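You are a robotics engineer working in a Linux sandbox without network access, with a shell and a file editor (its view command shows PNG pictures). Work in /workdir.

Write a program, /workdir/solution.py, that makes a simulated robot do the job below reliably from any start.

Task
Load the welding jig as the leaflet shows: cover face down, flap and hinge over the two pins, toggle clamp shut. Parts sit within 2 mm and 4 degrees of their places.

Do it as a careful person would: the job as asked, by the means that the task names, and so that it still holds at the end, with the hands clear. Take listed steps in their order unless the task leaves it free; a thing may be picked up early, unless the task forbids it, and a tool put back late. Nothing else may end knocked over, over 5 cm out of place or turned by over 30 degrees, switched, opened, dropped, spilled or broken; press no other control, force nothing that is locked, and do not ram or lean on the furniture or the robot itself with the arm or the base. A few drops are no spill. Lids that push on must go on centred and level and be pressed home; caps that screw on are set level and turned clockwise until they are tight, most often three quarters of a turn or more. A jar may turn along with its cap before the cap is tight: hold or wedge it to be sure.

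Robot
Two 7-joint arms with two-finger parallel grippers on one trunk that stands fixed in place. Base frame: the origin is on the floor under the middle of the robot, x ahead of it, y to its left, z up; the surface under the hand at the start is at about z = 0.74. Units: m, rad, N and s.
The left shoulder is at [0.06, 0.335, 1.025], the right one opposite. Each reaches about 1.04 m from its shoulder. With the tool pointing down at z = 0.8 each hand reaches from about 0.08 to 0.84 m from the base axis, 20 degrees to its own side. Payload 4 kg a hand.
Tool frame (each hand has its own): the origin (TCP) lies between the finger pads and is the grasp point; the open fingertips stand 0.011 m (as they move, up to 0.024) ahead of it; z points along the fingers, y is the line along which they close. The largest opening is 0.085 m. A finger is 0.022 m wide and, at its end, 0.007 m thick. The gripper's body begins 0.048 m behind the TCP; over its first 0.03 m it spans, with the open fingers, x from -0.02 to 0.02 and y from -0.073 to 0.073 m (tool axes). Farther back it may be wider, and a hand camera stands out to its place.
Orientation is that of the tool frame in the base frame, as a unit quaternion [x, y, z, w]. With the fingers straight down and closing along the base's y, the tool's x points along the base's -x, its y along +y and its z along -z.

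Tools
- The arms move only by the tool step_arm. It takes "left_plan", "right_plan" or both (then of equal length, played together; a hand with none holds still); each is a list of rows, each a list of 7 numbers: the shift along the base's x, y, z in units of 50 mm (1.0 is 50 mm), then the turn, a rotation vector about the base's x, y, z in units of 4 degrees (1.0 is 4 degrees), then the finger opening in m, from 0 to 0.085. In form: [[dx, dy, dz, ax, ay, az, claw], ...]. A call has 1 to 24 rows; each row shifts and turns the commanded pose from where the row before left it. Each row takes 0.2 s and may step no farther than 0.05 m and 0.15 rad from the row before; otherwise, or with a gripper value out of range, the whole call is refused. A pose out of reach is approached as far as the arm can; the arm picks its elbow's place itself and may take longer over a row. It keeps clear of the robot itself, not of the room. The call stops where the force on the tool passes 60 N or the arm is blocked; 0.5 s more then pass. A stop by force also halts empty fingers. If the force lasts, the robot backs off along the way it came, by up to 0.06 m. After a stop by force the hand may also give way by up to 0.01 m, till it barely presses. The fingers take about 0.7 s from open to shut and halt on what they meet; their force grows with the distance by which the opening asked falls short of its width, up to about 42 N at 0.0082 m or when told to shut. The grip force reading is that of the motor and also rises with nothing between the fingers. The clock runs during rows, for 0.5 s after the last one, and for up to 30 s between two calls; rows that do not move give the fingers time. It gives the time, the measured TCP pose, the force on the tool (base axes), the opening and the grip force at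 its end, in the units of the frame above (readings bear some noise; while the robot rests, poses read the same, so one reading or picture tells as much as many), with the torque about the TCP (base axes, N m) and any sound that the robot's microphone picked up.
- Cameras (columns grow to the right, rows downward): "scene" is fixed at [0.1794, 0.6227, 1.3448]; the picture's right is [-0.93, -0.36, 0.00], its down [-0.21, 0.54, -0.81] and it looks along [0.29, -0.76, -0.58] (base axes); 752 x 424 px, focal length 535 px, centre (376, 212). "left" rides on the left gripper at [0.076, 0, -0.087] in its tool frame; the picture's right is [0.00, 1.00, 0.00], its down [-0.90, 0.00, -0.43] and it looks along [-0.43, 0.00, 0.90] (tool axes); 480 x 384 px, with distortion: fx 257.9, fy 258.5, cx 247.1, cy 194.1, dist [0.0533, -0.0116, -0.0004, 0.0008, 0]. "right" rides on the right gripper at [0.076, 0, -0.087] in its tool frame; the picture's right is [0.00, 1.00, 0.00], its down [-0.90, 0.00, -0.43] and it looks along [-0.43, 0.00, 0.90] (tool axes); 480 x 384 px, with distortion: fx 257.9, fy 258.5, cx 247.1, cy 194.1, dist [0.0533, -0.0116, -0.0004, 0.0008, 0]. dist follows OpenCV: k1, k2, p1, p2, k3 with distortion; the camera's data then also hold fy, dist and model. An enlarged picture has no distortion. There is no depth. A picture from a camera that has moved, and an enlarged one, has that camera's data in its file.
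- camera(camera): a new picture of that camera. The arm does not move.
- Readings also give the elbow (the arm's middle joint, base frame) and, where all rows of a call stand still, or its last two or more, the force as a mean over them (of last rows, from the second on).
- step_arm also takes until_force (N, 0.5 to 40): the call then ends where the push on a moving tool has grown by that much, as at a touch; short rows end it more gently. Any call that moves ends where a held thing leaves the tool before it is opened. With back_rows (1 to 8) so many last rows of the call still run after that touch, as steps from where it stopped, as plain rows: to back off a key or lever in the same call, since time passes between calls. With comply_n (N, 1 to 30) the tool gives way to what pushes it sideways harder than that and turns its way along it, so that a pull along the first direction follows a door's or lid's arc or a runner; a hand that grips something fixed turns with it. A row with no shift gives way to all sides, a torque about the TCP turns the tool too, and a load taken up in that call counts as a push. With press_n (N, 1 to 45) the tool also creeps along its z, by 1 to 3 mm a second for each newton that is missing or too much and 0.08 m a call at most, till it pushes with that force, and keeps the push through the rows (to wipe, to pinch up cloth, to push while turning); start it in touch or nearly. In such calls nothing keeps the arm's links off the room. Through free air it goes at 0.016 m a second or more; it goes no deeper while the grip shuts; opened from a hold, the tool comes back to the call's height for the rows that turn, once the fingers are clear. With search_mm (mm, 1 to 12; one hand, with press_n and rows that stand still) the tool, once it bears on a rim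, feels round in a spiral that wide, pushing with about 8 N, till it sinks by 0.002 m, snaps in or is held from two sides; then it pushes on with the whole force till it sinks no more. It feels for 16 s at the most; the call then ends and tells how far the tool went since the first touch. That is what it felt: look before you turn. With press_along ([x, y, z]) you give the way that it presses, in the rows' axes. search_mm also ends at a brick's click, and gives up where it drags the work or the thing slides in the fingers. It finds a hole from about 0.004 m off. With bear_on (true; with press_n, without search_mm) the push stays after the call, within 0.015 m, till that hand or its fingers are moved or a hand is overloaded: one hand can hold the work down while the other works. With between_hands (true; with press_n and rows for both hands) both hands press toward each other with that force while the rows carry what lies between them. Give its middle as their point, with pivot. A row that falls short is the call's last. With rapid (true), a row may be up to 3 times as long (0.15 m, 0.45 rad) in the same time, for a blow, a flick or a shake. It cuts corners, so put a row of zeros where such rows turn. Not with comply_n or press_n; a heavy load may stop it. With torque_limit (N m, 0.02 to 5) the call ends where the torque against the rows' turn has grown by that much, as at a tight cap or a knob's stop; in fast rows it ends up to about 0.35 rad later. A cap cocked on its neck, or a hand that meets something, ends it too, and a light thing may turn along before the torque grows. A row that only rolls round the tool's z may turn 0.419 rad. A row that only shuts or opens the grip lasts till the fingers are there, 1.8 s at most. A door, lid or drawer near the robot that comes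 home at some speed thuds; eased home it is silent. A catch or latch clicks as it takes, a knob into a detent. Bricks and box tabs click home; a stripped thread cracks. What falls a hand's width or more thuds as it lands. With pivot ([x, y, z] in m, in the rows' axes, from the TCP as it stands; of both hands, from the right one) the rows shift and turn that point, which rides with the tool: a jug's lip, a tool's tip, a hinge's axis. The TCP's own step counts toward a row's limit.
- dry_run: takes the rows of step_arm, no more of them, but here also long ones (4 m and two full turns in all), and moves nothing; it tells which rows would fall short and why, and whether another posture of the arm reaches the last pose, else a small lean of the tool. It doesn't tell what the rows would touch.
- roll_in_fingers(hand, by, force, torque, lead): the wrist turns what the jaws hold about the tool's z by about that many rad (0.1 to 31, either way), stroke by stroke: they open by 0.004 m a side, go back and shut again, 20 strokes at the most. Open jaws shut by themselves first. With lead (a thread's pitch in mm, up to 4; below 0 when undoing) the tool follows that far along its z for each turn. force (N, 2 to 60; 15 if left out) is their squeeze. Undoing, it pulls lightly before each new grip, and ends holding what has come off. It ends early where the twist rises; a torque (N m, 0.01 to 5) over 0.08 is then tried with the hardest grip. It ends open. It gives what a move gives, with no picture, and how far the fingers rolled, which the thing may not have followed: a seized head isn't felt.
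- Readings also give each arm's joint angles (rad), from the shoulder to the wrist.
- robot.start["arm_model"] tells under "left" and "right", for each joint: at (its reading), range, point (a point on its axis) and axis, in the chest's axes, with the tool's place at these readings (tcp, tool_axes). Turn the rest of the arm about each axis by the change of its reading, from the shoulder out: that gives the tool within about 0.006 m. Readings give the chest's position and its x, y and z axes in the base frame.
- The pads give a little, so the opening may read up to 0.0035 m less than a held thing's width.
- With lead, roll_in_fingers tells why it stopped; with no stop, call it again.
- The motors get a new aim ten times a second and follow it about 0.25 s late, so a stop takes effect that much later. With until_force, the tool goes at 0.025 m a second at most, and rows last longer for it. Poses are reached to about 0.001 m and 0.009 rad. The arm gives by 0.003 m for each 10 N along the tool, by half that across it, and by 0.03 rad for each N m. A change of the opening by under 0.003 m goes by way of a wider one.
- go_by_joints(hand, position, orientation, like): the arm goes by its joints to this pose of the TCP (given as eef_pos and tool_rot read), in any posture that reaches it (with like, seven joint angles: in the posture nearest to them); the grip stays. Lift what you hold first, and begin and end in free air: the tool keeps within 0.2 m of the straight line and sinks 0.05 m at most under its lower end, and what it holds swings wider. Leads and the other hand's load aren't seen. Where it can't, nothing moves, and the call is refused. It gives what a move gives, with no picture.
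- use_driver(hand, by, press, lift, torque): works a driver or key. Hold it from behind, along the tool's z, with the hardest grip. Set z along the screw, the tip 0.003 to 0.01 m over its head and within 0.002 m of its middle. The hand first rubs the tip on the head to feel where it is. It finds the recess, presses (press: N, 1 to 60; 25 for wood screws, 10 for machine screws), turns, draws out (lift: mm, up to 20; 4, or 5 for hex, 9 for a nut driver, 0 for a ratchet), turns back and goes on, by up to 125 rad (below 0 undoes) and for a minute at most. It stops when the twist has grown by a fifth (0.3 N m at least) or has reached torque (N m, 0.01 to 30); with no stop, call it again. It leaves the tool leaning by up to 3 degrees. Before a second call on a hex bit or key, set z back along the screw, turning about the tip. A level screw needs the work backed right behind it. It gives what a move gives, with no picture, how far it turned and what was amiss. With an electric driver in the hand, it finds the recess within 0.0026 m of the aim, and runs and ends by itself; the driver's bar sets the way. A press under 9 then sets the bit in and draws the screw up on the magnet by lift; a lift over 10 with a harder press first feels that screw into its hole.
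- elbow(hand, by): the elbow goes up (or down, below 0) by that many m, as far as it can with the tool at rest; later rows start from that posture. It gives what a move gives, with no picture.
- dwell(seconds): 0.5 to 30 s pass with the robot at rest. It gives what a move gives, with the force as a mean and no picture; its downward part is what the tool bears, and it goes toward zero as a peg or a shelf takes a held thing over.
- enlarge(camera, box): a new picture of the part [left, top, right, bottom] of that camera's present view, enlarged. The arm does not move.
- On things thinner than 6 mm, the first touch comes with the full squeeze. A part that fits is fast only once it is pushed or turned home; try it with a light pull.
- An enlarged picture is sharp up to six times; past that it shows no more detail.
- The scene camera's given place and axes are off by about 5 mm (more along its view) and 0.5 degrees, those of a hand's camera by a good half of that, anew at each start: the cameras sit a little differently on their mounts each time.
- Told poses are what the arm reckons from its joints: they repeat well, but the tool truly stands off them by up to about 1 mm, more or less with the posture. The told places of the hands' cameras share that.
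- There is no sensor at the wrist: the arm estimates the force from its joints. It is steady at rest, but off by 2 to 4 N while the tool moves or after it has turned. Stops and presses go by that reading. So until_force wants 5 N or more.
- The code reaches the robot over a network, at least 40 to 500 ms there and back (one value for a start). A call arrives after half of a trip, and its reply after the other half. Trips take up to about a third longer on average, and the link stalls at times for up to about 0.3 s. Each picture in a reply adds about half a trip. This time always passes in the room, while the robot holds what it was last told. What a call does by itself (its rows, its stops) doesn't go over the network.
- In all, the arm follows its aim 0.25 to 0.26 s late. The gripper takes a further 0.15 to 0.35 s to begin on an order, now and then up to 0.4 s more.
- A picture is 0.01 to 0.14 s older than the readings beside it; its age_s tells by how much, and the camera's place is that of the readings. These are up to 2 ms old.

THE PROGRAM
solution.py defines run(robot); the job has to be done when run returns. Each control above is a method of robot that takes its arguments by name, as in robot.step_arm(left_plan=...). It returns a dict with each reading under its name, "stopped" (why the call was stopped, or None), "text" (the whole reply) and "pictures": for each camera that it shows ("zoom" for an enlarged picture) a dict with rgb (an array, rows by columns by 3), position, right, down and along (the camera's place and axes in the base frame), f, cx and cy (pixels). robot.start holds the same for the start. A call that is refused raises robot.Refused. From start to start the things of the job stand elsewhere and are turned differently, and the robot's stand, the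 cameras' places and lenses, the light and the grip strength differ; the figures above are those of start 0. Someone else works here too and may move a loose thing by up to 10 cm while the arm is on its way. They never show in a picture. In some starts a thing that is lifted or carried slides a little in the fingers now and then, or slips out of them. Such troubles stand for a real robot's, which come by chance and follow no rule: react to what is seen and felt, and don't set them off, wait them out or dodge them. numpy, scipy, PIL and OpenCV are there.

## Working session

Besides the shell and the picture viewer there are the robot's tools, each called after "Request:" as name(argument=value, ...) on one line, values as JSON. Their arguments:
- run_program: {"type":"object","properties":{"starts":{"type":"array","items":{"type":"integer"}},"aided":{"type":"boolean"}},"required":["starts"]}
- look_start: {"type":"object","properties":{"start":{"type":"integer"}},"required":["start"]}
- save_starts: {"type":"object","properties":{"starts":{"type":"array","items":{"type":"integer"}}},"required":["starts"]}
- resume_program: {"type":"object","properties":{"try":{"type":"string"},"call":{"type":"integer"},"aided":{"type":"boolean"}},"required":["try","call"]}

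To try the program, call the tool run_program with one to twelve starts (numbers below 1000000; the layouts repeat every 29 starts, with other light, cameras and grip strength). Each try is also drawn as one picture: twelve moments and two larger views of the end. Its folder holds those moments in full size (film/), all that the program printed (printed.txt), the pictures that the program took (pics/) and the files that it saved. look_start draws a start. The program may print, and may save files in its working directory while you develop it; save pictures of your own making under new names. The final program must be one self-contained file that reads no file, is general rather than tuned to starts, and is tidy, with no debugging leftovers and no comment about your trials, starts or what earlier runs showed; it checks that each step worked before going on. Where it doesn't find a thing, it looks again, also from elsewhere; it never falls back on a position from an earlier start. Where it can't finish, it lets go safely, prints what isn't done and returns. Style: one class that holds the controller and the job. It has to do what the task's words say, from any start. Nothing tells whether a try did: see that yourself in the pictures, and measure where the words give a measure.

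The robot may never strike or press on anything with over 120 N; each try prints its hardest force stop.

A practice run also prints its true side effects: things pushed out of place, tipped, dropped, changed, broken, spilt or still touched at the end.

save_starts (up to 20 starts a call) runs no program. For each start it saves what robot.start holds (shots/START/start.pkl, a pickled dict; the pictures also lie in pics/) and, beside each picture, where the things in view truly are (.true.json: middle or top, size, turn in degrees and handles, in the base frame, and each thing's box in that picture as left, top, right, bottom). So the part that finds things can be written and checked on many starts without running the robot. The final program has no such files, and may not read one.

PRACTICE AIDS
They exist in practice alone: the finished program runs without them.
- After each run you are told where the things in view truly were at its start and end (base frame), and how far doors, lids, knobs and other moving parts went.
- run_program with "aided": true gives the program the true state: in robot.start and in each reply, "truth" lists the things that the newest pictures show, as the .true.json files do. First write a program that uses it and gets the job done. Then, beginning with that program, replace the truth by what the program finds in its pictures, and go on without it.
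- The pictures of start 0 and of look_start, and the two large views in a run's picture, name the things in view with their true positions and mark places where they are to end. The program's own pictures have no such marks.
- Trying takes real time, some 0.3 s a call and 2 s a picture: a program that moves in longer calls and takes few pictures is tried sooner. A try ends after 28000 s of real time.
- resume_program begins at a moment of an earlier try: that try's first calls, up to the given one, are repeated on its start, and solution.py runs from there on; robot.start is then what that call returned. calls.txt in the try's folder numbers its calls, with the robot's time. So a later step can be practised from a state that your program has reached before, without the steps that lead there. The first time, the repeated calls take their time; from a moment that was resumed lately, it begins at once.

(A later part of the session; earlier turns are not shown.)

```bash
cd /workdir && cat src/c_vision.py
```

```text
    # ---------------------------------------------------------------- pictures

    def picture(self, target, radius):
        """A view from the working hand, enlarged to a ball around the target."""
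        lens = self.robot.start["pictures"][self.hand]
        size = np.array(lens["rgb"].shape[1::-1])
        local = apply(inverse(self.tool @ CAMERA), target)
        half = size / 2 * np.clip(2 * lens["f"] * radius / local[2] / size[1], 0.2, 1)
        centre = local[:2] / local[2] * lens["f"] + (lens["cx"], lens["cy"])
        centre = np.clip(centre, half, size - half)
        box = np.rint([*(centre - half), *(centre + half)]).astype(int).tolist()
        reply = self.robot.enlarge(camera=self.hand, box=box)
        return self.make_view(self.hand, reply["pictures"]["zoom"], self.tool, self.width)

    def look_at(self, target, radius, yaw, tilt, z):
        """Aim the camera at the target with the TCP at height z, and take a view."""
        pose = tool_pose((0, 0, z), yaw * SIDE[self.hand], tilt)
        camera = pose @ CAMERA
        aim = apply(camera, (0, 0, (target[2] - camera[2, 3]) / camera[2, 2]))
        self.claw = WIDE_OPEN
        self.travel(shift(*target - aim) @ pose)
        return self.picture(target, radius)

    def make_view(self, hand, picture, tool, width):
        """Prepare an undistorted picture for fitting, with the fingers masked out."""
        camera = tool @ CAMERA
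        axes = np.c_[picture["right"], picture["down"], picture["along"]]
        camera[:3, :3] = Rotation.from_matrix(axes).as_matrix()
        image = cv2.GaussianBlur(picture["rgb"].astype(np.float32), (0, 0), 0.8)
        grain = np.percentile(np.linalg.norm(np.diff(image, axis=1), axis=2), 40)
        view = SimpleNamespace(
            hand=hand, camera=camera, tool=tool, image=image, grain=max(grain, 0.4),
            f=picture["f"], centre=np.array([picture["cx"], picture["cy"]]) - 0.5,
            free=np.ones(image.shape[:2], np.uint8))
        tip, half = fingertip(width), width / 2
        sections = [(0.012, half - 0.001, half + 0.009, tip + 0.001),
                    (0.012, half - 0.001, half + 0.015, tip - 0.018),
                    (0.012, half - 0.001, half + 0.017, tip - 0.042),
                    (0.014, half - 0.004, half + 0.033, tip - 0.046),
                    (0.020, 0.0, 0.075, -0.060)]
        for side, (near, far) in product((-1, 1), zip(sections, sections[1:])):
            corners = [(sign * x, side * y, z) for x, *ys, z in (near, far)
                       for y in ys for sign in (-1, 1)]
            pixels = self.project(view, apply(tool, corners))
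            cv2.fillConvexPoly(view.free, cv2.convexHull(pixels.astype(np.int32)), 0)
        cv2.rectangle(view.free, (0, 0), view.free.shape[::-1], 0, 6)
        return view

    @staticmethod
    def colours_of(view):
        """The same view with the greys taken out, which leaves the jig's bed and label."""
        image = view.image - view.image.mean(axis=2, keepdims=True)
        return SimpleNamespace(**{**vars(view), "image": image})

    def camera_pose(self, view):
        return view.camera @ self.mount[view.hand]

    def project(self, view, points):
        camera = self.camera_pose(view)
        local = (points - camera[:3, 3]) @ camera[:3, :3]
        return local[..., :2] / np.maximum(local[..., 2:], 0.005) * view.f + view.centre

    @staticmethod
    def sample(image, pixels, interpolation=cv2.INTER_LINEAR):
        return cv2.remap(image, pixels.astype(np.float32), None, interpolation)

    # ---------------------------------------------------------------- edge fitting

    def match_edges(self, thing, pose, view, reach):
        """For each visible sample of the model, the best picture edge within reach of it."""
        camera = self.camera_pose(view)
        points = apply(pose, thing.edges[:, :3])
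        tangents = thing.edges[:, 3:6] @ pose[:3, :3].T
        up = pose[:3, 2]
        # Where a wall shows, the edge seen may lie anywhere between its top and its foot.
        shows = np.sum(np.cross(tangents, up) * (camera[:3, 3] - points), axis=1) > 0
        half_wall = shows * thing.edges[:, 6] / 2
        points = points - half_wall[:, None] * up
        pixels = self.project(view, points)
        seen = self.sample(view.free, pixels[None], cv2.INTER_NEAREST)[0] > 0
        if not seen.any():
            return None
        points, tangents, pixels = points[seen], tangents[seen], pixels[seen]

        normals = unit(np.cross(tangents, points - camera[:3, 3]))
        along = unit(self.project(view, points + 1e-4 * tangents) - pixels)
        across = np.c_[along[:, 1], -along[:, 0]]
        scale = np.sum((self.project(view, points + 1e-4 * normals) - pixels) * across, 1) / 1e-4
        pixel = 1 / np.abs(scale)
        span = np.maximum(reach / pixel, 2.0)
        steps = np.arange(-np.ceil(span.max()) - 2, np.ceil(span.max()) + 3)
        strip = pixels[:, None] + steps[:, None] * across[:, None]
        profile = sum(self.sample(view.image, strip + side * along[:, None])
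                      for side in (-1.5, 0, 1.5)) / 3
        slope = np.linalg.norm(np.diff(profile, axis=1), axis=2) / view.grain
        before, here, after = slope[:, :-2], slope[:, 1:-1], slope[:, 2:]
        places = steps[1:-2] + 0.5 + 0.5 * (after - before) / np.maximum(
            2 * here - before - after, 1e-6)
        peaks = (here >= before) & (here > after) & (here > 1.5)
        peaks &= self.sample(view.free, strip[:, 1:-2], cv2.INTER_NEAREST) > 0
        merit = peaks * here / (here + 6) * np.maximum(1 - (places / span[:, None]) ** 2, 0)
        # The parts are plain, so an edge beyond another, seen from the material, counts for less.
        inner = np.maximum.accumulate((here * (merit > 0))[:, :0:-1], axis=1)[:, ::-1]
        merit[:, :-1] /= 1 + np.minimum(inner / np.maximum(here[:, :-1], 1), 1)
        best = np.arange(len(points)), merit.argmax(axis=1)
        return SimpleNamespace(
            index=np.flatnonzero(seen), points=points, normals=normals, pixel=pixel,
            offset=places[best] / scale, slack=half_wall[seen] * np.abs(normals @ up),
            strength=(merit[best] > 0) * np.clip(here[best] / 2 - 0.5, 0, 1))

    @staticmethod
    def edge_weights(match, offset, reach):
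        variance = (0.3 * match.pixel) ** 2 + match.slack ** 2 + (reach / 8) ** 2
        return match.strength / variance / (1 + offset ** 2 / (6 * variance)) ** 2

    @staticmethod
    def jacobian(match, frame):
        """How the samples move along their normals as this frame shifts and turns."""
        normals = match.normals @ frame[:3, :3]
        return np.c_[normals, np.cross(apply(inverse(frame), match.points), normals)]

    @staticmethod
    def stepped(pose, step):
        return pose @ shift(*step[:3]) @ turn(*np.degrees(step[3:]))

    def fit(self, thing, pose, views, reaches):
        """Refine a pose on the edges in these views, searching less far each round (mm)."""
        for reach in np.array(reaches) * MM:
            matches = [self.match_edges(thing, pose, view, reach) for view in views]
            pairs = [(match, self.jacobian(match, pose)) for match in matches if match]
            step = np.zeros(6)
            for _ in range(4):
                normal = np.diag([1, 1, 1] + [thing.radius ** 2] * 3) * 4 / reach ** 2
                right = np.zeros(6)
                for match, rows in pairs:
                    weights = self.edge_weights(match, match.offset - rows @ step, reach)
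                    normal += rows.T * weights @ rows
                    right += rows.T * weights @ match.offset
                step = np.linalg.solve(normal, right)
            pose = self.stepped(pose, step)
        return pose

    def support(self, thing, pose, views, reaches=()):
        """The share of the model's visible edges that the views bear out, each after its own fit."""
        found = seen = 0
        for view in views:
            match = self.match_edges(thing, self.fit(thing, pose, [view], reaches), view, 1.5 * MM)
            if match:
                error = np.maximum(np.abs(match.offset) - match.slack, 0)
                found += match.strength @ np.exp(-(error / (0.3 * MM + 0.5 * match.pixel)) ** 2)
                seen += len(error)
        return found / max(seen, (0.75 * len(views) - 0.25) * len(thing.edges))

    def calibrate(self, views):
        """Fit where the jig stands and how the camera sits on the hand to views of the jig."""
        sightings = []
        for view in map(self.colours_of, views):
            guesses = self.candidates(JIG, view, self.jig, 0.03, 1, yaws=[0])
            pose = self.fit(JIG, guesses[0], [view], (14, 10, 6, 4, 2, 1, 1))
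            match = self.match_edges(JIG, pose, view, MM)
            if match:
                to_camera = inverse(self.camera_pose(view))
                # The samples of one view share the arm's error, so they count for fewer.
                weights = np.sqrt(self.edge_weights(match, match.offset, MM) / 10)
                sightings.append((
                    inverse(view.camera), apply(inverse(pose), match.points),
                    unit(apply(to_camera, match.points + match.offset[:, None] * match.normals)),
                    weights[:, None] * match.normals @ to_camera[:3, :3].T))

        def poses(values):
            return (shift(*values[:3] * 3 * MM) @ turn(*values[3:6] * 0.3),
                    self.jig @ shift(*values[6:8]) @ turn(z=values[8] * 100))

        def errors(values):
            mount, jig = poses(values)
            result = [values]
            for to_hand, samples, rays, normals in sightings:
                points = apply(inverse(mount) @ to_hand @ jig, samples)
                miss = points - rays * np.linalg.norm(points, axis=1, keepdims=True)
                result.append(np.sum(miss * normals, axis=1))
            return np.concatenate(result)

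        solution = least_squares(errors, np.zeros(9), loss="soft_l1", x_scale="jac")
        self.mount[self.hand], self.jigs[self.hand] = poses(solution.x)

    # ---------------------------------------------------------------- searching

    def candidates(self, thing, view, plane, extent, count, yaws=None):
        """Poses parallel to a plane and at its height where the view resembles the model."""
        centre, tilt = plane[:3, 3], shift(*-plane[:3, 3]) @ plane
        size = fft.next_fast_len(int(2 * (extent + thing.radius) / thing.grid))
        fine = ((np.arange(2 * size) - 0.5) / 2 - size // 2) * thing.grid
        ray = centre - view.camera[:3, 3]
        axes = tilt[:3, :2].T - np.outer(tilt[2, :2], ray / ray[2])
        pixels = self.project(view, centre + np.dstack(np.meshgrid(fine, fine)) @ axes)
        image = cv2.GaussianBlur(self.sample(view.image, pixels), (0, 0), 1.0)
        free = cv2.erode(self.sample(view.free, pixels, cv2.INTER_NEAREST), np.ones((5, 5)))
        dx, dy = (cv2.Sobel(image, -1, *order) / 8 for order in ((1, 0), (0, 1)))
        # Edge directions are kept as doubled angles, so that clutter cancels out.
        field = np.sum((dx + 1j * dy) ** 2, axis=2)
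        power = np.abs(field)
        field *= free / (cv2.dilate(power, np.ones((5, 5))) + (1.5 * view.grain) ** 2)
        spectrum = fft.fft2(field.reshape(size, 2, size, 2).mean(axis=(1, 3)).astype(np.complex64))
        wave = 2 * np.pi ** 2 * (fft.fftfreq(size)[None] ** 2 + fft.fftfreq(size)[:, None] ** 2)
        spectrum *= np.exp(-0.8 ** 2 * wave) - np.exp(-3.0 ** 2 * wave)

        best, best_yaw = np.full((size, size), -np.inf, np.float32), np.zeros((size, size))
        for yaw in yaws or np.arange(0, 360, np.degrees(2.5 * thing.grid / thing.radius)):
            spin = np.exp(1j * np.radians(yaw))
            cells = (thing.edges[:, 0] + 1j * thing.edges[:, 1]) * spin / thing.grid
            template = np.zeros((size, size), np.complex64)
            np.add.at(template, (np.rint(cells.imag).astype(int), np.rint(cells.real).astype(int)),
                      -((thing.edges[:, 3] + 1j * thing.edges[:, 4]) * spin) ** 2)
            score = fft.ifft2(spectrum * fft.fft2(template).conj()).real
            best_yaw[score > best] = yaw
            best = np.maximum(best, score)
        poses = []
        for _ in range(count):
            row, column = np.unravel_index(best.argmax(), best.shape)
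            place = centre + (np.array([column, row]) - size // 2) * thing.grid @ axes
            poses.append(shift(*place) @ tilt @ turn(z=best_yaw[row, column]))
            cv2.circle(best, (int(column), int(row)), int(0.25 * thing.radius / thing.grid), -1e9, -1)
        return poses

    def best_fit(self, thing, guesses, views):
        """The best (score, pose) from these guesses, of which the first may be nearly right."""
        rough = sorted((self.fit(thing, guess, views, (7, 4, 2)) for guess in guesses),
                       key=lambda pose: -self.support(thing, pose, views))
        fine = [self.fit(thing, pose, views, (4, 2.5, 1.5, 1, 0.7)) for pose in rough[:3]]
        fine.append(self.fit(thing, guesses[0], views, (1.5, 1.5, 1, 0.7)))
        # Each view is judged after a slight fit of its own, which takes out the arm's error.
        scores = [self.support(thing, pose, views, (3, 1.5, 1)) for pose in fine]
        best = np.argmax(np.add(scores, [self.support(thing, pose, views) for pose in fine]))
        return scores[best], fine[best]

    def search(self, part, views, guess, extent):
        """The best supported (score, pose) of a part around a guess."""
        slope = 1 / part.radius
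        leaning = [turn(slope * np.cos(way), slope * np.sin(way))
                   for way in np.arange(8) * np.pi / 4]
        pose = guess
        for planes in [shift()], leaning + [shift(z=z * MM) for z in (-18, -9, 9, 18)]:
            guesses = [self.fit(part, found, [view], (5, 3))
                       for view in views for plane in shift(*guess[:3, 3]) @ planes
                       for found in self.candidates(part, view, plane, extent, 3)]
            for others in guesses, []:
                turned = [each @ turn(z=yaw) for each in [pose] + others for yaw in part.lookalikes]
                score, pose = self.best_fit(part, turned, views)
            if score > CLEAR:
                break
        return score, pose

    def tint(self, view, points, weights):
        """A weighted sum of the shares of red, green and blue at points of the jig's frame."""
        colours = self.sample(view.image, self.project(view, apply(self.jig, points)))
        return colours @ weights / (colours.sum(axis=-1) + 20)
```

```bash
cd /workdir && cat src/d_job.py; cat ed.py; cat dev.py; cat build.sh; cat lg.sh
```

```text
    # ---------------------------------------------------------------- finding things

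    def find_jig(self):
        """Find and measure the jig, and note where the parts seem to lie around it."""
        for x, y in (0.48, 0), (0.45, -0.2), (0.45, 0.15), (0.62, -0.1), (0.33, -0.1):
            centre = np.array([x, y, TABLE_Z + BED_HEIGHT])
            view = self.colours_of(self.look_at(centre, 1, 180, 10, TABLE_Z + 0.31))
            score, pose = self.best_fit(JIG, self.candidates(JIG, view, shift(*centre), 0.3, 3), [view])
            if score > LIKELY:
                break
        else:
            raise RuntimeError("the jig was not found")
        views = self.measure_jig(shift(*pose[:2, 3], centre[2]) @ turn(z=heading(pose)))
        for part in PARTS:
            _, self.last_seen[part.name] = self.search(
                part, views, self.jig @ shift(-0.06, 0.13 * SIDE[part.hand], -0.004), 0.17)

    def measure_jig(self, rough):
        """Measure the jig by sight and its height by touch; gives the views from high up."""
        self.jigs[self.hand] = rough
        views = []
        for height, yaw in (0.27, 180), (0.27, 90), (0.27, 10), (0.15, 10), (0.15, 90), (0.15, 180):
            self.travel(rough @ tool_pose((-0.02, 0.025 * SIDE[self.hand], height),
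                                          yaw * SIDE[self.hand]))
            views.append(self.picture(rough[:3, 3], 1))
        self.calibrate(views)
        self.jig[2, 3] = self.feel_bed(views[:3])
        self.calibrate(views)
        if self.support(JIG, self.jig, [*map(self.colours_of, views)], [2]) < BORNE_OUT:
            raise RuntimeError("the views of the jig do not agree")
        return views[:3]

    def feel_bed(self, views):
        """Touch the barest patch of the bed lightly and give its height."""
        spots = np.array([(0.04, 0.025, 0), (0.08, -0.02, 0), (-0.085, 0.025, 0)])
        patch = np.array(list(product(*2 * [np.linspace(-0.02, 0.02, 5)], [0])))
        copper = [self.tint(view, spots[:, None] + patch, (1, 0, -1)) for view in views]
        touch = self.jig @ tips_at(spots[np.min(copper, axis=(0, 2)).argmax()], 180)
        self.claw = 0.0
        self.travel(self.raised(touch), shift(z=0.025) @ touch)
        for depth in np.arange(3, 14, 2) * MM:
            self.creep(shift(z=-depth) @ touch, force=12)
            if self.tool[2, 3] > touch[2, 3] - depth + 2 * MM:
                break
        height = self.tool[2, 3] - fingertip(0)
        self.travel(self.raised(touch))
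        return height

    def hand_for(self, part, pose):
        """The part's usual hand, unless the pose is far over on the other side."""
        other = "left" if part.hand == "right" else "right"
        return other if (pose[1, 3] - self.jig[1, 3]) * SIDE[other] > 0.1 else part.hand

    def two_views(self, target, radius):
        z = self.jig[2, 3] + max(TRAVEL_HEIGHT, 1.2 * radius)
        angles = [(90, 20), (170, -5)]
        if self.twist(self.tool) * SIDE[self.hand] > -15:
            angles.reverse()
        return [self.look_at(target, radius, yaw, tilt, z) for yaw, tilt in angles]

    def inspect(self, part, guess, extent):
        """Look for a part within extent of a guess near the jig; gives (score, pose)."""
        self.use(self.hand_for(part, guess))
        local = inverse(self.jig) @ guess
        local[:3, 3] = np.clip(local[:3, 3], (-0.2, -0.35, -0.016), (0.12, 0.35, 0.006))
        guess = self.jig @ local
        return self.search(part, self.two_views(guess[:3, 3], part.radius + extent), guess, extent)

    def locate(self, part):
        """The part's pose, sought where it was last seen and then all around the jig."""
        last = self.last_seen[part.name]
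        stations = [self.jig @ shift(x, y, -0.006)
                    for x in (-0.1, 0.06) for y in (-0.3, -0.17, 0, 0.17, 0.3)]
        stations.sort(key=lambda guess: (self.hand_for(part, guess) != part.hand,
                                         distance(guess, last)))
        for guess, extent in [(last, 0.025)] + [(guess, 0.13) for guess in [last] + stations]:
            score, pose = self.inspect(part, guess, extent)
            if score > LIKELY and max(extent, distance(pose, guess)) > 0.03:
                score, pose = self.inspect(part, pose, 0.025)
            if score > CERTAIN:
                self.last_seen[part.name] = pose
                return pose
        raise RuntimeError(f"the {part.name} was not found")

    @staticmethod
    def sits_at(pose, seat, offset=2 * MM, angle=3):
        error = inverse(seat) @ pose
        return (np.linalg.norm(error[:2, 3]) < offset and abs(error[2, 3]) < 3 * MM
                and np.linalg.norm(rotation(error)) < angle)

    def clamp_angle(self, views):
        """The clamp arm's angle, from where its red handle shows."""
        angles = np.arange(-10, CLAMP_OPEN + 10)
        points = [[on_lever(angle + HANDLE, out, above) for out in np.linspace(0.04, 0.086, 9)
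                   for above in (-0.006, 0, 0.006)] for angle in angles]
        redness = [self.tint(view, points, (1, -2, 1)) for view in views]
        return angles[np.mean(redness, axis=(0, 2)).argmax()]

    # ---------------------------------------------------------------- handling parts

    def way_in(self, pose):
        """Down from the travel height, the last stretch along the fingers."""
        back = pose @ shift(z=-0.1)
        return [self.raised(back), back, pose]

    def choose_grasp(self, part, pose, seats):
        """The grasp and the seat that leave the hand the most room, among those in reach."""
        options = []
        for grasp, seat in product(part.grasps, seats + LAY_BY * (part is not COVER)):
            take, put = pose @ grasp.pose, self.jig @ seat @ grasp.pose
            room = [self.clearance(self.way_in(take) + [shift(z=0.045) @ take], grasp.opening),
                    self.clearance(self.way_in(put), grasp.opening)]
            if min(room) > 0 and (take @ CAMERA)[2, 3] > self.jig[2, 3] + 0.05:
                cost = ((lean(take) + lean(put)) / 10 + abs(self.twist(take)) / 90
                        - np.minimum(room, 0.015).sum() / MM
                        + sum(25 * (distance(grasp.pose, missed.pose) < 0.02) + 20 * (grasp is missed)
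                              for missed in self.missed)
                        + 40 * grasp.weak + 40 * all(seat is not wanted for wanted in seats))
                options.append((cost, grasp, seat, self.way_in(take) + [put]))
        for _, grasp, seat, poses in sorted(options, key=lambda option: option[0]):
            if self.reaches(poses):
                return grasp, self.jig @ seat
        raise RuntimeError(f"the {part.name} lies where the hand cannot take it")

    def holding(self):
        if self.grasp is None or self.claw > self.grasp.width:
            return False
        return self.width > 0.4 * self.grasp.width and abs(self.width - self.grasp.width) < 0.004

    def pick(self, part, pose):
        """Close the fingers on the part, if it still lies at that pose."""
        take = pose @ self.grasp.pose
        self.claw = self.grasp.opening
        self.travel(*self.way_in(take)[:2])
        self.creep(take @ shift(z=-0.03), step=0.005, force=12)
        view = self.picture(pose[:3, 3], part.radius + 0.015)
        score, seen = self.best_fit(part, [pose], [view])
        if score < LIKELY or distance(seen, pose) > 0.005:
            return False
        self.creep(take)
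        if distance(self.tool, take) < self.grasp.leeway:
            self.grip = inverse(self.tool) @ pose
            self.set_claw(max(self.grasp.width - 0.015, 0.0))
        self.missed.append(self.grasp)
        return self.holding()

    def sense_grip(self, part):
        """See how the part sits in the fingers now; tells whether it is still held."""
        held = self.tool @ self.grip
        self.last_seen[part.name] = held
        if not self.holding():
            return False
        view = self.picture(held[:3, 3], part.radius + 0.01)
        score, pose = self.best_fit(part, [held], [view])
        if score < CLEAR:
            pads = self.tool @ shift(z=fingertip(self.width) - 0.004)
            slips = product((0, -0.006, 0.006), (0, 0.003), range(-14, 15, 7), range(0, 22, 3))
            guesses = [pads @ shift(x, 0, z) @ turn(y=tilt) @ turn(x=sag * self.grip[0, 0])
                       @ inverse(pads) @ held for x, z, tilt, sag in slips]
            score, pose = self.best_fit(part, guesses, [view])
        if score < CERTAIN:
            return False
        self.grip = inverse(self.tool) @ pose
        return True

    def over(self, seat, height):
        """The tool pose that holds the part this high over the seat."""
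        return shift(z=height) @ seat @ inverse(self.grip)

    def can_seat(self, part, seat):
        """Whether the part is still held in a way that lets the hand put it into this seat."""
        return (self.sense_grip(part) and lean(self.over(seat, 0)) < 45
                and self.clearance([self.over(seat, 0)], self.width) > -2 * MM)

    def carry(self, part, seat):
        """Lift the part, and again by as much as it sags, and take it over its seat."""
        level = self.jig[2, 3] + part.lift
        for least in 0.015, 0:
            lowest = apply(self.tool @ self.grip, part.edges[:, :3])[:, 2].min()
            self.move(shift(z=max(level - lowest, least)) @ self.tool, step=0.01)
            if not self.sense_grip(part):
                return False
        self.missed = []
        route = self.route(apply(self.grip, part.edges[::2, :3]), self.over(seat, level - seat[2, 3]))
        arrived = self.move(*route, step=0.015)
        return self.can_seat(part, seat) and arrived

    def lower(self, part, seat):
        """Line the held part up just over the pins and stops, and lower it into its seat."""
        height = self.jig[2, 3] + 0.014 - seat[2, 3]
        for x, y in (0, 0), (0, 0), (0, 1), (0, -1), (1, 0), (-1, 0):
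            aim = seat @ shift(x * MM, y * MM)
            for _ in range(4):
                self.move(self.over(aim, height), step=0.005)
                if not self.can_seat(part, seat):
                    return False
                if self.sits_at(self.tool @ self.grip, shift(z=height) @ aim, 0.4 * MM, 1):
                    break
            # Fingertips that reach below the part touch down first; it sinks the rest when let go.
            tips = apply(inverse(self.grip), [(x, 0, fingertip(self.width)) for x in (-0.011, 0.011)])
            gap = max(-tips[:, 2].min(), 0)
            self.creep(self.over(aim, gap - 0.5 * MM), step=0.002)
            if (not self.sense_grip(part)
                    or self.sits_at(self.tool @ self.grip, shift(z=gap) @ seat, angle=4)):
                return True
            self.move(shift(z=height) @ self.tool, step=0.005)
        return False

    def set_down(self):
        """Lower whatever is still between the fingers until it rests on something."""
        if self.holding():
            drop = self.tool[2, 3] - fingertip(self.width) - self.jig[2, 3] + BED_HEIGHT
            self.creep(shift(z=-drop) @ self.tool)

    def let_go(self):
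        """Open the fingers and back straight out."""
        self.set_claw(self.grasp.opening)
        self.grasp = None
        top, back, _ = self.way_in(self.tool)
        self.travel(self.tool @ shift(z=-0.02), step=0.007, rest=0)
        self.travel(back, top, rest=0)

    def transfer(self, part, pose, seats):
        """One try at moving a part to one of these seats."""
        self.grasp, seat = self.choose_grasp(part, pose, seats)
        if not (self.pick(part, pose) and self.carry(part, seat) and self.lower(part, seat)):
            self.set_down()
        self.let_go()

    # ---------------------------------------------------------------- the job

    def clear_bed(self):
        """Lay the flap aside if it lies where the cover has to go."""
        for _ in range(TRIES):
            pose = self.locate(FLAP)
            points = apply(inverse(self.jig) @ pose, FLAP.edges[:, :3])
            if not np.all(np.abs(points[:, :2]) < (0.113, 0.055), axis=1).any():
                return
            self.transfer(FLAP, pose, LAY_BY)
        raise RuntimeError("the flap could not be cleared off the bed")

    def load(self, part):
        for _ in range(TRIES):
            pose = self.locate(part)
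            if any(self.sits_at(pose, self.jig @ seat) for seat in part.seats):
                self.done.add(part.name)
                return
            self.transfer(part, pose, part.seats)
        raise RuntimeError(f"the {part.name} could not be seated")

    def check_jig(self):
        """Look the jig over, from other places too if a part seems amiss, and note what is done."""
        self.use("right")
        self.done = set()
        for x, radius in (-0.02, 0.11), (-0.05, 0.09), (0, 0.15):
            views = self.two_views(apply(self.jig, (x, -0.02, 0.01)), radius)
            if self.clamp_angle(views) < 5:
                self.done.add("clamp")
            for part in PARTS:
                seat = self.jig @ part.seats[0]
                score, pose = self.best_fit(part, [seat], views)
                if score > BORNE_OUT and self.sits_at(pose, seat, angle=4):
                    self.done.add(part.name)
            if all(part.name in self.done for part in PARTS):
                break

    def push_clamp(self):
        """Sweep the handle over with the shut fingertips until the toggle snaps home."""
        arc = [self.jig @ tips_at(on_lever(angle + HANDLE, 0.072, 0.008) - (0, 0.011, 0), -90)
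               for angle in np.linspace(CLAMP_OPEN, 0, 20)]
        behind = self.jig @ shift(y=-0.015) @ inverse(self.jig) @ arc[0]
        self.claw = 0.0
        self.travel(self.raised(behind, 0.18))
        self.creep(behind, step=0.005, force=12)
        self.move(*arc, until_force=35)
        self.travel(self.raised(self.tool), step=0.02)

    def work(self):
        self.unwind_arms()
        self.find_jig()
        self.use("left")
        self.clear_bed()
        for _ in range(5):
            missing = [part for part in PARTS if part.name not in self.done]
            for part in missing:
                self.load(part)
            if not missing:
                self.push_clamp()
            self.check_jig()
            if "clamp" in self.done:
                break

    def run(self):
        try:
            self.work()
        except (RuntimeError, self.robot.Refused) as trouble:
            print("Stopped:", trouble)
            if self.grasp:
                self.set_down()
                self.let_go()
        self.withdraw()
        missing = [name for name in ("cover", "flap", "hinge", "clamp") if name not in self.done]
        print("Not done: " + ", ".join(missing) if missing else "The jig is loaded and clamped.")


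def run(robot):
    JigLoader(robot).run()
import glob
def sub(a,b):
    hit=[f for f in glob.glob('/workdir/src/*.py') if a in open(f).read()]
    assert len(hit)==1 and open(hit[0]).read().count(a)==1,(hit,a)
    s=open(hit[0]).read(); open(hit[0],'w').write(s.replace(a,b))
def method(name,text):
    import re
    for f in glob.glob('/workdir/src/*.py'):
        s=open(f).read(); i=s.find(f'    def {name}(')
        if i>=0:
            m=re.compile(r'\n\n(    def |    @|    # ---|\ndef )').search(s,i); j=m.start()+2 if m else len(s)
            open(f,'w').write(s[:i]+(text.strip('\n')+'\n\n' if text else '')+s[j:]); return
    raise KeyError(name)


# ---- development logging
import pickle as _pk, time as _tm, traceback as _tb
np.set_printoptions(precision=1, suppress=True, linewidth=200)
_LOG = []
def _f(L, v):
    if isinstance(v, np.ndarray) and v.shape == (4, 4):
        J = L.jigs.get(L.hand)
        if v[2, 3] > 0.5 and J is not None: v = inverse(J) @ v; tag = 'J'
        else: tag = ''
        if v[2, 2] < 0: v = v @ turn(y=180); tag += 'v'
        return f"{tag}<{v[:3,3]*1000} h{heading(v):.1f} {rotation(turn(z=-heading(v)) @ v)[:2]}>"
    if isinstance(v, np.ndarray): return str(v * 1000) if v.size < 5 else 'arr'
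    if isinstance(v, SimpleNamespace): return _f(L, v.pose) if hasattr(v, 'pose') else getattr(v, 'name', None) or f"v{getattr(v, 'n', '?')}"
    if isinstance(v, (list, tuple)): return '(' + ', '.join(_f(L, x) for x in v) + ')' if len(v) < 7 else f'[{len(v)}]'
    if isinstance(v, (float, np.floating)): return f'{v:.4g}'
    return str(v)
def _wrap(name, args=True, pre=False):
    fn = getattr(JigLoader, name)
    def w(L, *a, **k):
        if pre: _LOG.append(f"{L.state['time']:.0f} == {name} {' '.join(_f(L, x) for x in a[:2])}")
        r = fn(L, *a, **k)
        s = f"{L.state['time']:.0f} {name} {' '.join(_f(L, x) for x in (a[-2:] if name == 'move' else a if args else a[:1]))} -> "
        if name == 'make_view':
            r.n = L.nv = getattr(L, 'nv', 0) + 1
            _pk.dump((a, L.mount, L.jigs), open(f'view{r.n:03d}.pkl', 'wb')); _LOG.append(f'   view {r.n}'); return r
        s += _f(L, r)
        if name == 'move':
            if a: s += f" err {(L.tool - a[-1])[:3,3]*1000} {rotation(L.tool @ inverse(a[-1]))}"
            s += f" F{L.state[L.hand + '_wrist_force']} w{L.width} {L.state.get('heard') or ''} {'STOP ' + L.state['stopped'][11:75].replace(' (right hand)','').replace(' (left hand)','') if L.state['stopped'] else ''} {'UNREACH ' + L.state['text'][max(L.state['text'].find('out of reach')-30,0):][:200].replace(chr(10),' ') if 'out of reach' in L.state['text'] else ''}"
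            s = '    ' + s
        if name == 'sense_grip': s += f' {_f(L, inverse(L.grip))} w{L.width}'
        if name == 'pick': s += f" ff{L.state[L.hand + '_finger_force']}"
        if name == 'calibrate': s += f" jig {L.jig[:3,3]*1000} {heading(L.jig):.2f} mount {L.mount[L.hand][:3,3]*1000} {rotation(L.mount[L.hand])}"
        if not pre: _LOG.append(s)
        return r
    setattr(JigLoader, name, w)
for _n in 'move make_view calibrate feel_bed inspect choose_grasp pick route clamp_angle'.split(): _wrap(_n)
for _n in 'best_fit sense_grip reaches'.split(): _wrap(_n, False)
for _n in 'locate transfer lower check_jig push_clamp set_down'.split(): _wrap(_n, pre=True)
def run(robot):
    L = JigLoader(robot); t0 = _tm.process_time()
    try: L.run()
    except Exception: print(_tb.format_exc()[-600:])
    finally:
        open('log.txt', 'w').write('\n'.join(_LOG) + '\n')
        c = lambda k: sum(k in l for l in _LOG)
        print(f"t{L.state['time']:.0f} cpu{_tm.process_time()-t0:.0f} transfers {[c('== transfer '+p.name) for p in PARTS]} inspects {c(' inspect ')} stops {c('STOP')} lost {c('left the tool')} unreach {c('UNREACH')}")
#!/bin/sh
cd /workdir; cat src/*.py > solution.py; [ "$1" = final ] || cat dev.py >> solution.py; python -c "import solution"
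#!/bin/sh
# lg.sh START FROM TO [pattern-to-drop]
d=$(ls -d /workdir/runs/*_start$1 | tail -1)
awk -v a=$2 -v b=$3 '$1=="view"{v=$2;next} $1>=a&&$1<=b{print (v?"["v"] ":"") $0; v=""}' $d/log.txt | grep -Ev "${4:-reaches|is_seated}" | sed -E 's/ +/ /g; s/\[ /[/g; s/ \]/]/g; s/-> True //' | cut -c1-${W:-190}
```

View /workdir/start0/pics/000_scene.png

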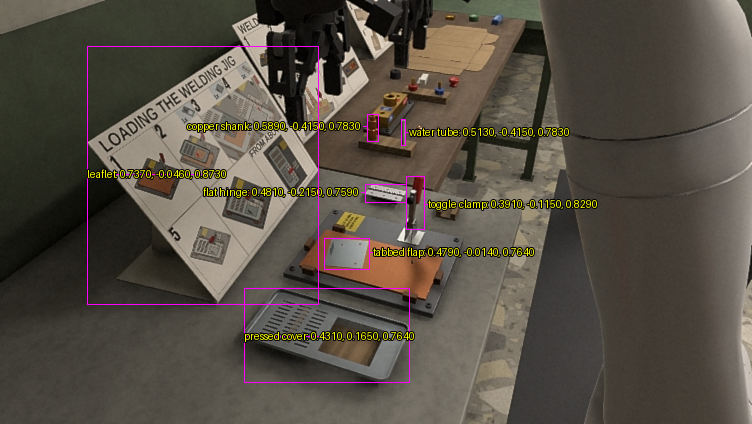

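```bash
cd /workdir; ls; ls runs | tail -15; cat off.py sv.py mkres.py
```

```text
b1.py
build.sh
collect.py
dev.py
ed.py
lg.sh
lib.py
m1.py
m2.py
m29.npy
meas.py
mkres.py
mont.py
off.py
old
pics
runs
shots
solution.py
src
src_016
src_017
src_019
start0
sv.py
t1.py
t10.py
t11.py
t12.py
t13.py
t14.py
t15.py
t16.py
t2.py
t3.py
t4.py
t5.py
t6.py
t7.py
t8.py
t9.py
v
017_start19
017_start20
017_start21
017_start5
018_start18
019_start18
019_start2
019_start22
019_start23
019_start24
019_start25
019_start26
019_start27
019_start28
019_start4
import os
os.environ['OMP_NUM_THREADS']=os.environ['OPENBLAS_NUM_THREADS']='1'
import glob,pickle,time,sys
exec(''.join(open(f).read() for f in sorted(glob.glob('/workdir/src/*.py'))))
cv2.setNumThreads(1)
np.set_printoptions(precision=2,suppress=True,linewidth=170)
from multiprocessing import Pool
DIRS=sorted(glob.glob('/workdir/runs/01[012]_start*'))
START=pickle.load(open('/workdir/shots/0/start.pkl','rb'))
def new(): return JigLoader(SimpleNamespace(start=START))
def lv(L,d,n,hand='right'):
    p=pickle.load(open(f'{d}/{n}.pkl','rb')); t=shift(*p['tcp']); t[:3,:3]=p['R']
    v=L.make_view(hand,p,t,p['w']); v.T=p['T']; v.rgb=p['rgb']; return v
def draw(L,v,items,s=1):
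    im=v.rgb[:,:,::-1].copy(); c,_=cv2.findContours(v.free,cv2.RETR_LIST,cv2.CHAIN_APPROX_NONE); cv2.drawContours(im,c,-1,(255,0,255),1)
    im=cv2.resize(im,None,fx=s,fy=s,interpolation=cv2.INTER_CUBIC)
    for th,pose in items:
        for u in L.project(v,apply(pose,th.edges[:,:3])): cv2.circle(im,tuple(int(round((a+.5)*s-.5)) for a in u),1,(0,255,0),-1)
    return im
def rv(d,n):
    L=new(); a,L.mount,L.jigs=pickle.load(open(f'{d}/view{int(n):03d}.pkl','rb')); L.hand=a[0]
    v=L.make_view(*a); v.rgb=a[1]['rgb']; return L,v
def rd(s): return sorted(glob.glob(f'/workdir/runs/*_start{s}'))[-1] if '_' not in str(s) else '/workdir/runs/'+s
from off import *
d=rd(sys.argv[1]); ims=[]
for n in sys.argv[2:]:
    L,v=rv(d,n); im=cv2.resize(draw(L,v,[]),(480,384)); cv2.putText(im,n,(8,20),0,0.6,(0,255,255),1); ims.append(im)
c=min(3,len(ims)) if len(ims)!=4 else 2
while len(ims)%c: ims.append(0*ims[0])
cv2.imwrite('v/a.png',np.vstack([np.hstack(ims[i:i+c]) for i in range(0,len(ims),c)]))
# mkres.py RUN_DIR VIEW HAND body.py  -> solution.py for resume_program
import sys,pickle,os,numpy as np
d,n,hand,body=sys.argv[1:5]
a,mount,jigs=pickle.load(open(f'runs/{d}/view{int(n):03d}.pkl','rb'))
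os.system('./build.sh')
open('solution.py','a').write(f'''
def _work(self):
    r = self.robot
    pics = {{h: r.camera(camera=h)["pictures"][h] for h in SIDE}}
    r.start["pictures"] = pics
    self.state = r.dwell(seconds=0.5)
    self.mount = {{k: np.array(v) for k, v in { {k:v.tolist() for k,v in mount.items()} }.items()}}
    self.jigs = {{k: np.array(v) for k, v in { {k:v.tolist() for k,v in jigs.items()} }.items()}}
    self.hand = "{hand}"
    self.last_seen = dict(cover=self.jig @ shift(0, .175, .004), hinge=self.jig @ shift(.05, -.205), flap=self.jig @ LAY_BY[0])
'''+''.join('    '+l for l in open(body))+'\nJigLoader.work = _work\n')
```

```bash
cd /workdir && grep -h UNREACH runs/019_*/log.txt | cut -c1-420 | head; for d in runs/019_* runs/017_* runs/016_*; do echo $d $(grep -c UNREACH $d/log.txt) $(tail -1 $d/printed.txt | cut -c1-150); done
```

```text
    76 move Jv<[ 80.1 -19.9 294.5] h-179.9 [-0.1 -0. ]> Jv<[-103.2  529.5  294.5] h90.2 [-0. -0.]> -> True err [ 180.5 -549.8  -53. ] [-0.1 -0.3 89.7] F[-1.4, 0.3, -3.1] w0.0852   UNREACH 59, 0.0708, 1.1931] left hand out of reach, approached as far as the arm can: row 3 (row 3: joint 4 at its end (1 is at the shoulder); short by 0.019 m and 0.0 rad) right_eef_pos: [0.3791, -0.4201, 1.
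    79 move Jv<[ -1.9  26.3 160. ] h-89.8 [ 0. 20.]> -> True err [ -5.3 -16.4   5.7] [-1.  -0.3 -0.1] F[-2.5, -3.8, -1.2] w0.0852   UNREACH 46, -0.313, 1.402] right hand out of reach, approached as far as the arm can: row 10 (row 10: the arm would meet the other arm; short by 0.019 m and 0.017 rad) right joints allow a turn about the tool
    80 move Jv<[ 55.1  52.5 160. ] h-169.8 [-0. -5.]> -> True err [-62.9 -42.5   5.2] [ 19.6 -16.8  78.7] F[-2.7, -2.7, -2.5] w0.0852   UNREACH 9, -0.3122, 1.402] right hand out of reach, approached as far as the arm can: row 1 (row 1: the arm would meet the other arm; short by 0.006 m and 0.105 rad) right joints allow a turn about the tool's
    118 move Jv<[119.9 -89.4 160. ] h-169.8 [-0. -5.]> -> True err [-39.7 -23.1  -3. ] [ 3.5 -8.  -3.4] F[-16.1, -10.9, 0.1] w0.0848   UNREACH , -0.2519, 1.3798] right hand out of reach, approached as far as the arm can: row 3 (row 3: the arm would meet the other arm; short by 0.016 m and 0.052 rad) right joints allow a turn about the tool's
    125 move Jv<[  89.2 -116.4  294.4] h-97.9 [-6.3 15.9]> Jv<[-100.1 -310.2  294.4] h-89.8 [-0. -0.]> -> False err [ 170.2  201.7 -105.6] [14.1 18.9 -5.8] F[3.3, 2.0, -13.4] w0.0852  STOP row 5: the arm was blocked (hand on the other arm); UNREACH 488, -0.342, 1.33] right hand out of reach, approached as far as the arm can: row 4 (row 4: the arm would meet the other arm; short by 0.014 m and 0.0 rad) right joints al
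    48 move Jv<[ 39.8  24.2 294.2] h-179.7 [-0.2  0.1]> Jv<[-152.1 -508.9  294.2] h-90.1 [-0. -0.]> -> True err [190.9 533.3 -41.6] [  0.5  -0.2 -89.9] F[1.2, -0.6, -0.9] w0.0847   UNREACH , -0.0831, 1.2019] right hand out of reach, approached as far as the arm can: row 3 (row 3: joint 4 at its end (1 is at the shoulder); short by 0.007 m and 0.0 rad) right joints allow a turn about the
    51 move Jv<[-20.  25. 270.] h180.0 [-0. -0.]> -> True err [-19.8  49.    4.9] [ -1.5  -2.  -10.5] F[-8.0, 13.1, 1.0] w0.0853   UNREACH 019, 0.292, 1.4189] left hand out of reach, approached as far as the arm can: row 11 (row 11: the arm would meet the other arm; short by 0.02 m and 0.087 rad) right_eef_pos: [0.579, 0.1051, 1.0086] ri
    52 move Jv<[-20.  25. 270.] h90.0 [ 0. -0.]> -> True err [-19.3  49.3   4.6] [-2.9 -0.1 79. ] F[-8.4, 14.0, 0.4] w0.0853   UNREACH 32, 0.2931, 1.4191] left hand out of reach, approached as far as the arm can: row 1 (row 1: the arm would meet the other arm; short by 0.004 m and 0.105 rad) right_eef_pos: [0.5797, 0.1055, 1.0084] ri
    54 move Jv<[-20.  25. 270.] h10.0 [ 0. -0.]> -> True err [-19.3  49.2   4.7] [ -3.    2.3 159.1] F[-8.6, 14.1, 0.5] w0.0853   UNREACH 019, 0.2931, 1.419] left hand out of reach, approached as far as the arm can: row 1 (row 1: the arm would meet the other arm; short by 0.002 m and 0.14 rad) right_eef_pos: [0.5798, 0.1056, 1.0085] rig
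    55 move Jv<[-20.  25. 150.] h10.0 [ 0. -0.]> -> True err [-19.3  49.2 124.7] [ -3.    2.3 159.1] F[-8.6, 14.2, 0.5] w0.0853   UNREACH 019, 0.2931, 1.419] left hand out of reach, approached as far as the arm can: row 1 (row 1: the arm would meet the other arm; short by 0.006 m and 0.14 rad) right_eef_pos: [0.5798, 0.1056, 1.0085] rig
runs/019_start18 5 t128 cpu6 transfers [0, 1, 0] inspects 2 stops 1 lost 0 unreach 5
runs/019_start2 0 t306 cpu23 transfers [2, 1, 1] inspects 8 stops 1 lost 0 unreach 0
runs/019_start22 0 t308 cpu19 transfers [1, 1, 1] inspects 7 stops 0 lost 0 unreach 0
runs/019_start23 0 t295 cpu17 transfers [1, 2, 1] inspects 9 stops 0 lost 0 unreach 0
runs/019_start24 0 t309 cpu23 transfers [1, 1, 1] inspects 7 stops 0 lost 0 unreach 0
runs/019_start25 11 t65 cpu5 transfers [0, 0, 0] inspects 0 stops 0 lost 0 unreach 11
runs/019_start26 0 t1120 cpu39 transfers [3, 3, 10] inspects 23 stops 39 lost 4 unreach 0
runs/019_start27 0 t329 cpu25 transfers [2, 1, 1] inspects 9 stops 1 lost 1 unreach 0
runs/019_start28 0 t355 cpu23 transfers [2, 3, 1] inspects 10 stops 1 lost 0 unreach 0
runs/019_start4 0 t250 cpu10 transfers [1, 1, 1] inspects 7 stops 0 lost 0 unreach 0
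runs/017_start13 0 t294 cpu26 transfers [1, 2, 1] inspects 8 stops 0 lost 0 unreach 0
runs/017_start14 1 t340 cpu17 transfers [1, 3, 1] inspects 10 stops 1 lost 1 unreach 1
runs/017_start15 0 t335 cpu21 transfers [1, 2, 1] inspects 8 stops 1 lost 0 unreach 0
runs/017_start16 0 t326 cpu23 transfers [1, 2, 1] inspects 8 stops 0 lost 0 unreach 0
runs/017_start17 0 t261 cpu12 transfers [1, 1, 1] inspects 7 stops 1 lost 0 unreach 0
runs/017_start18 0 t397 cpu22 transfers [10, 1, 0] inspects 14 stops 10 lost 1 unreach 0
runs/017_start19 0 t337 cpu18 transfers [1, 2, 1] inspects 8 stops 1 lost 0 unreach 0
runs/017_start20 0 t303 cpu16 transfers [1, 2, 1] inspects 8 stops 0 lost 0 unreach 0
runs/017_start21 0 t259 cpu13 transfers [1, 1, 1] inspects 7 stops 0 lost 0 unreach 0
runs/017_start5 0 t405 cpu21 transfers [2, 1, 1] inspects 9 stops 2 lost 0 unreach 0
runs/016_start0 0 t368 cpu22 transfers [1, 5, 1] inspects 13 stops 3 lost 3 unreach 0
runs/016_start1 0 t367 cpu42 transfers [2, 1, 1] inspects 16 stops 2 lost 0 unreach 0
runs/016_start10 0 t288 cpu17 transfers [1, 1, 1] inspects 7 stops 0 lost 0 unreach 0
runs/016_start11 0 t252 cpu15 transfers [1, 1, 1] inspects 7 stops 1 lost 0 unreach 0
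runs/016_start12 0 t418 cpu20 transfers [2, 2, 1] inspects 11 stops 2 lost 2 unreach 0
runs/016_start5 0 t538 cpu33 transfers [5, 1, 1] inspects 15 stops 4 lost 1 unreach 0
runs/016_start6 0 t339 cpu50 transfers [1, 1, 1] inspects 17 stops 0 lost 0 unreach 0
runs/016_start7 0 t256 cpu18 transfers [1, 1, 1] inspects 7 stops 0 lost 0 unreach 0
runs/016_start8 0 t320 cpu19 transfers [1, 2, 1] inspects 8 stops 0 lost 0 unreach 0
runs/016_start9 0 t292 cpu19 transfers [1, 2, 1] inspects 9 stops 0 lost 0 unreach 0
```

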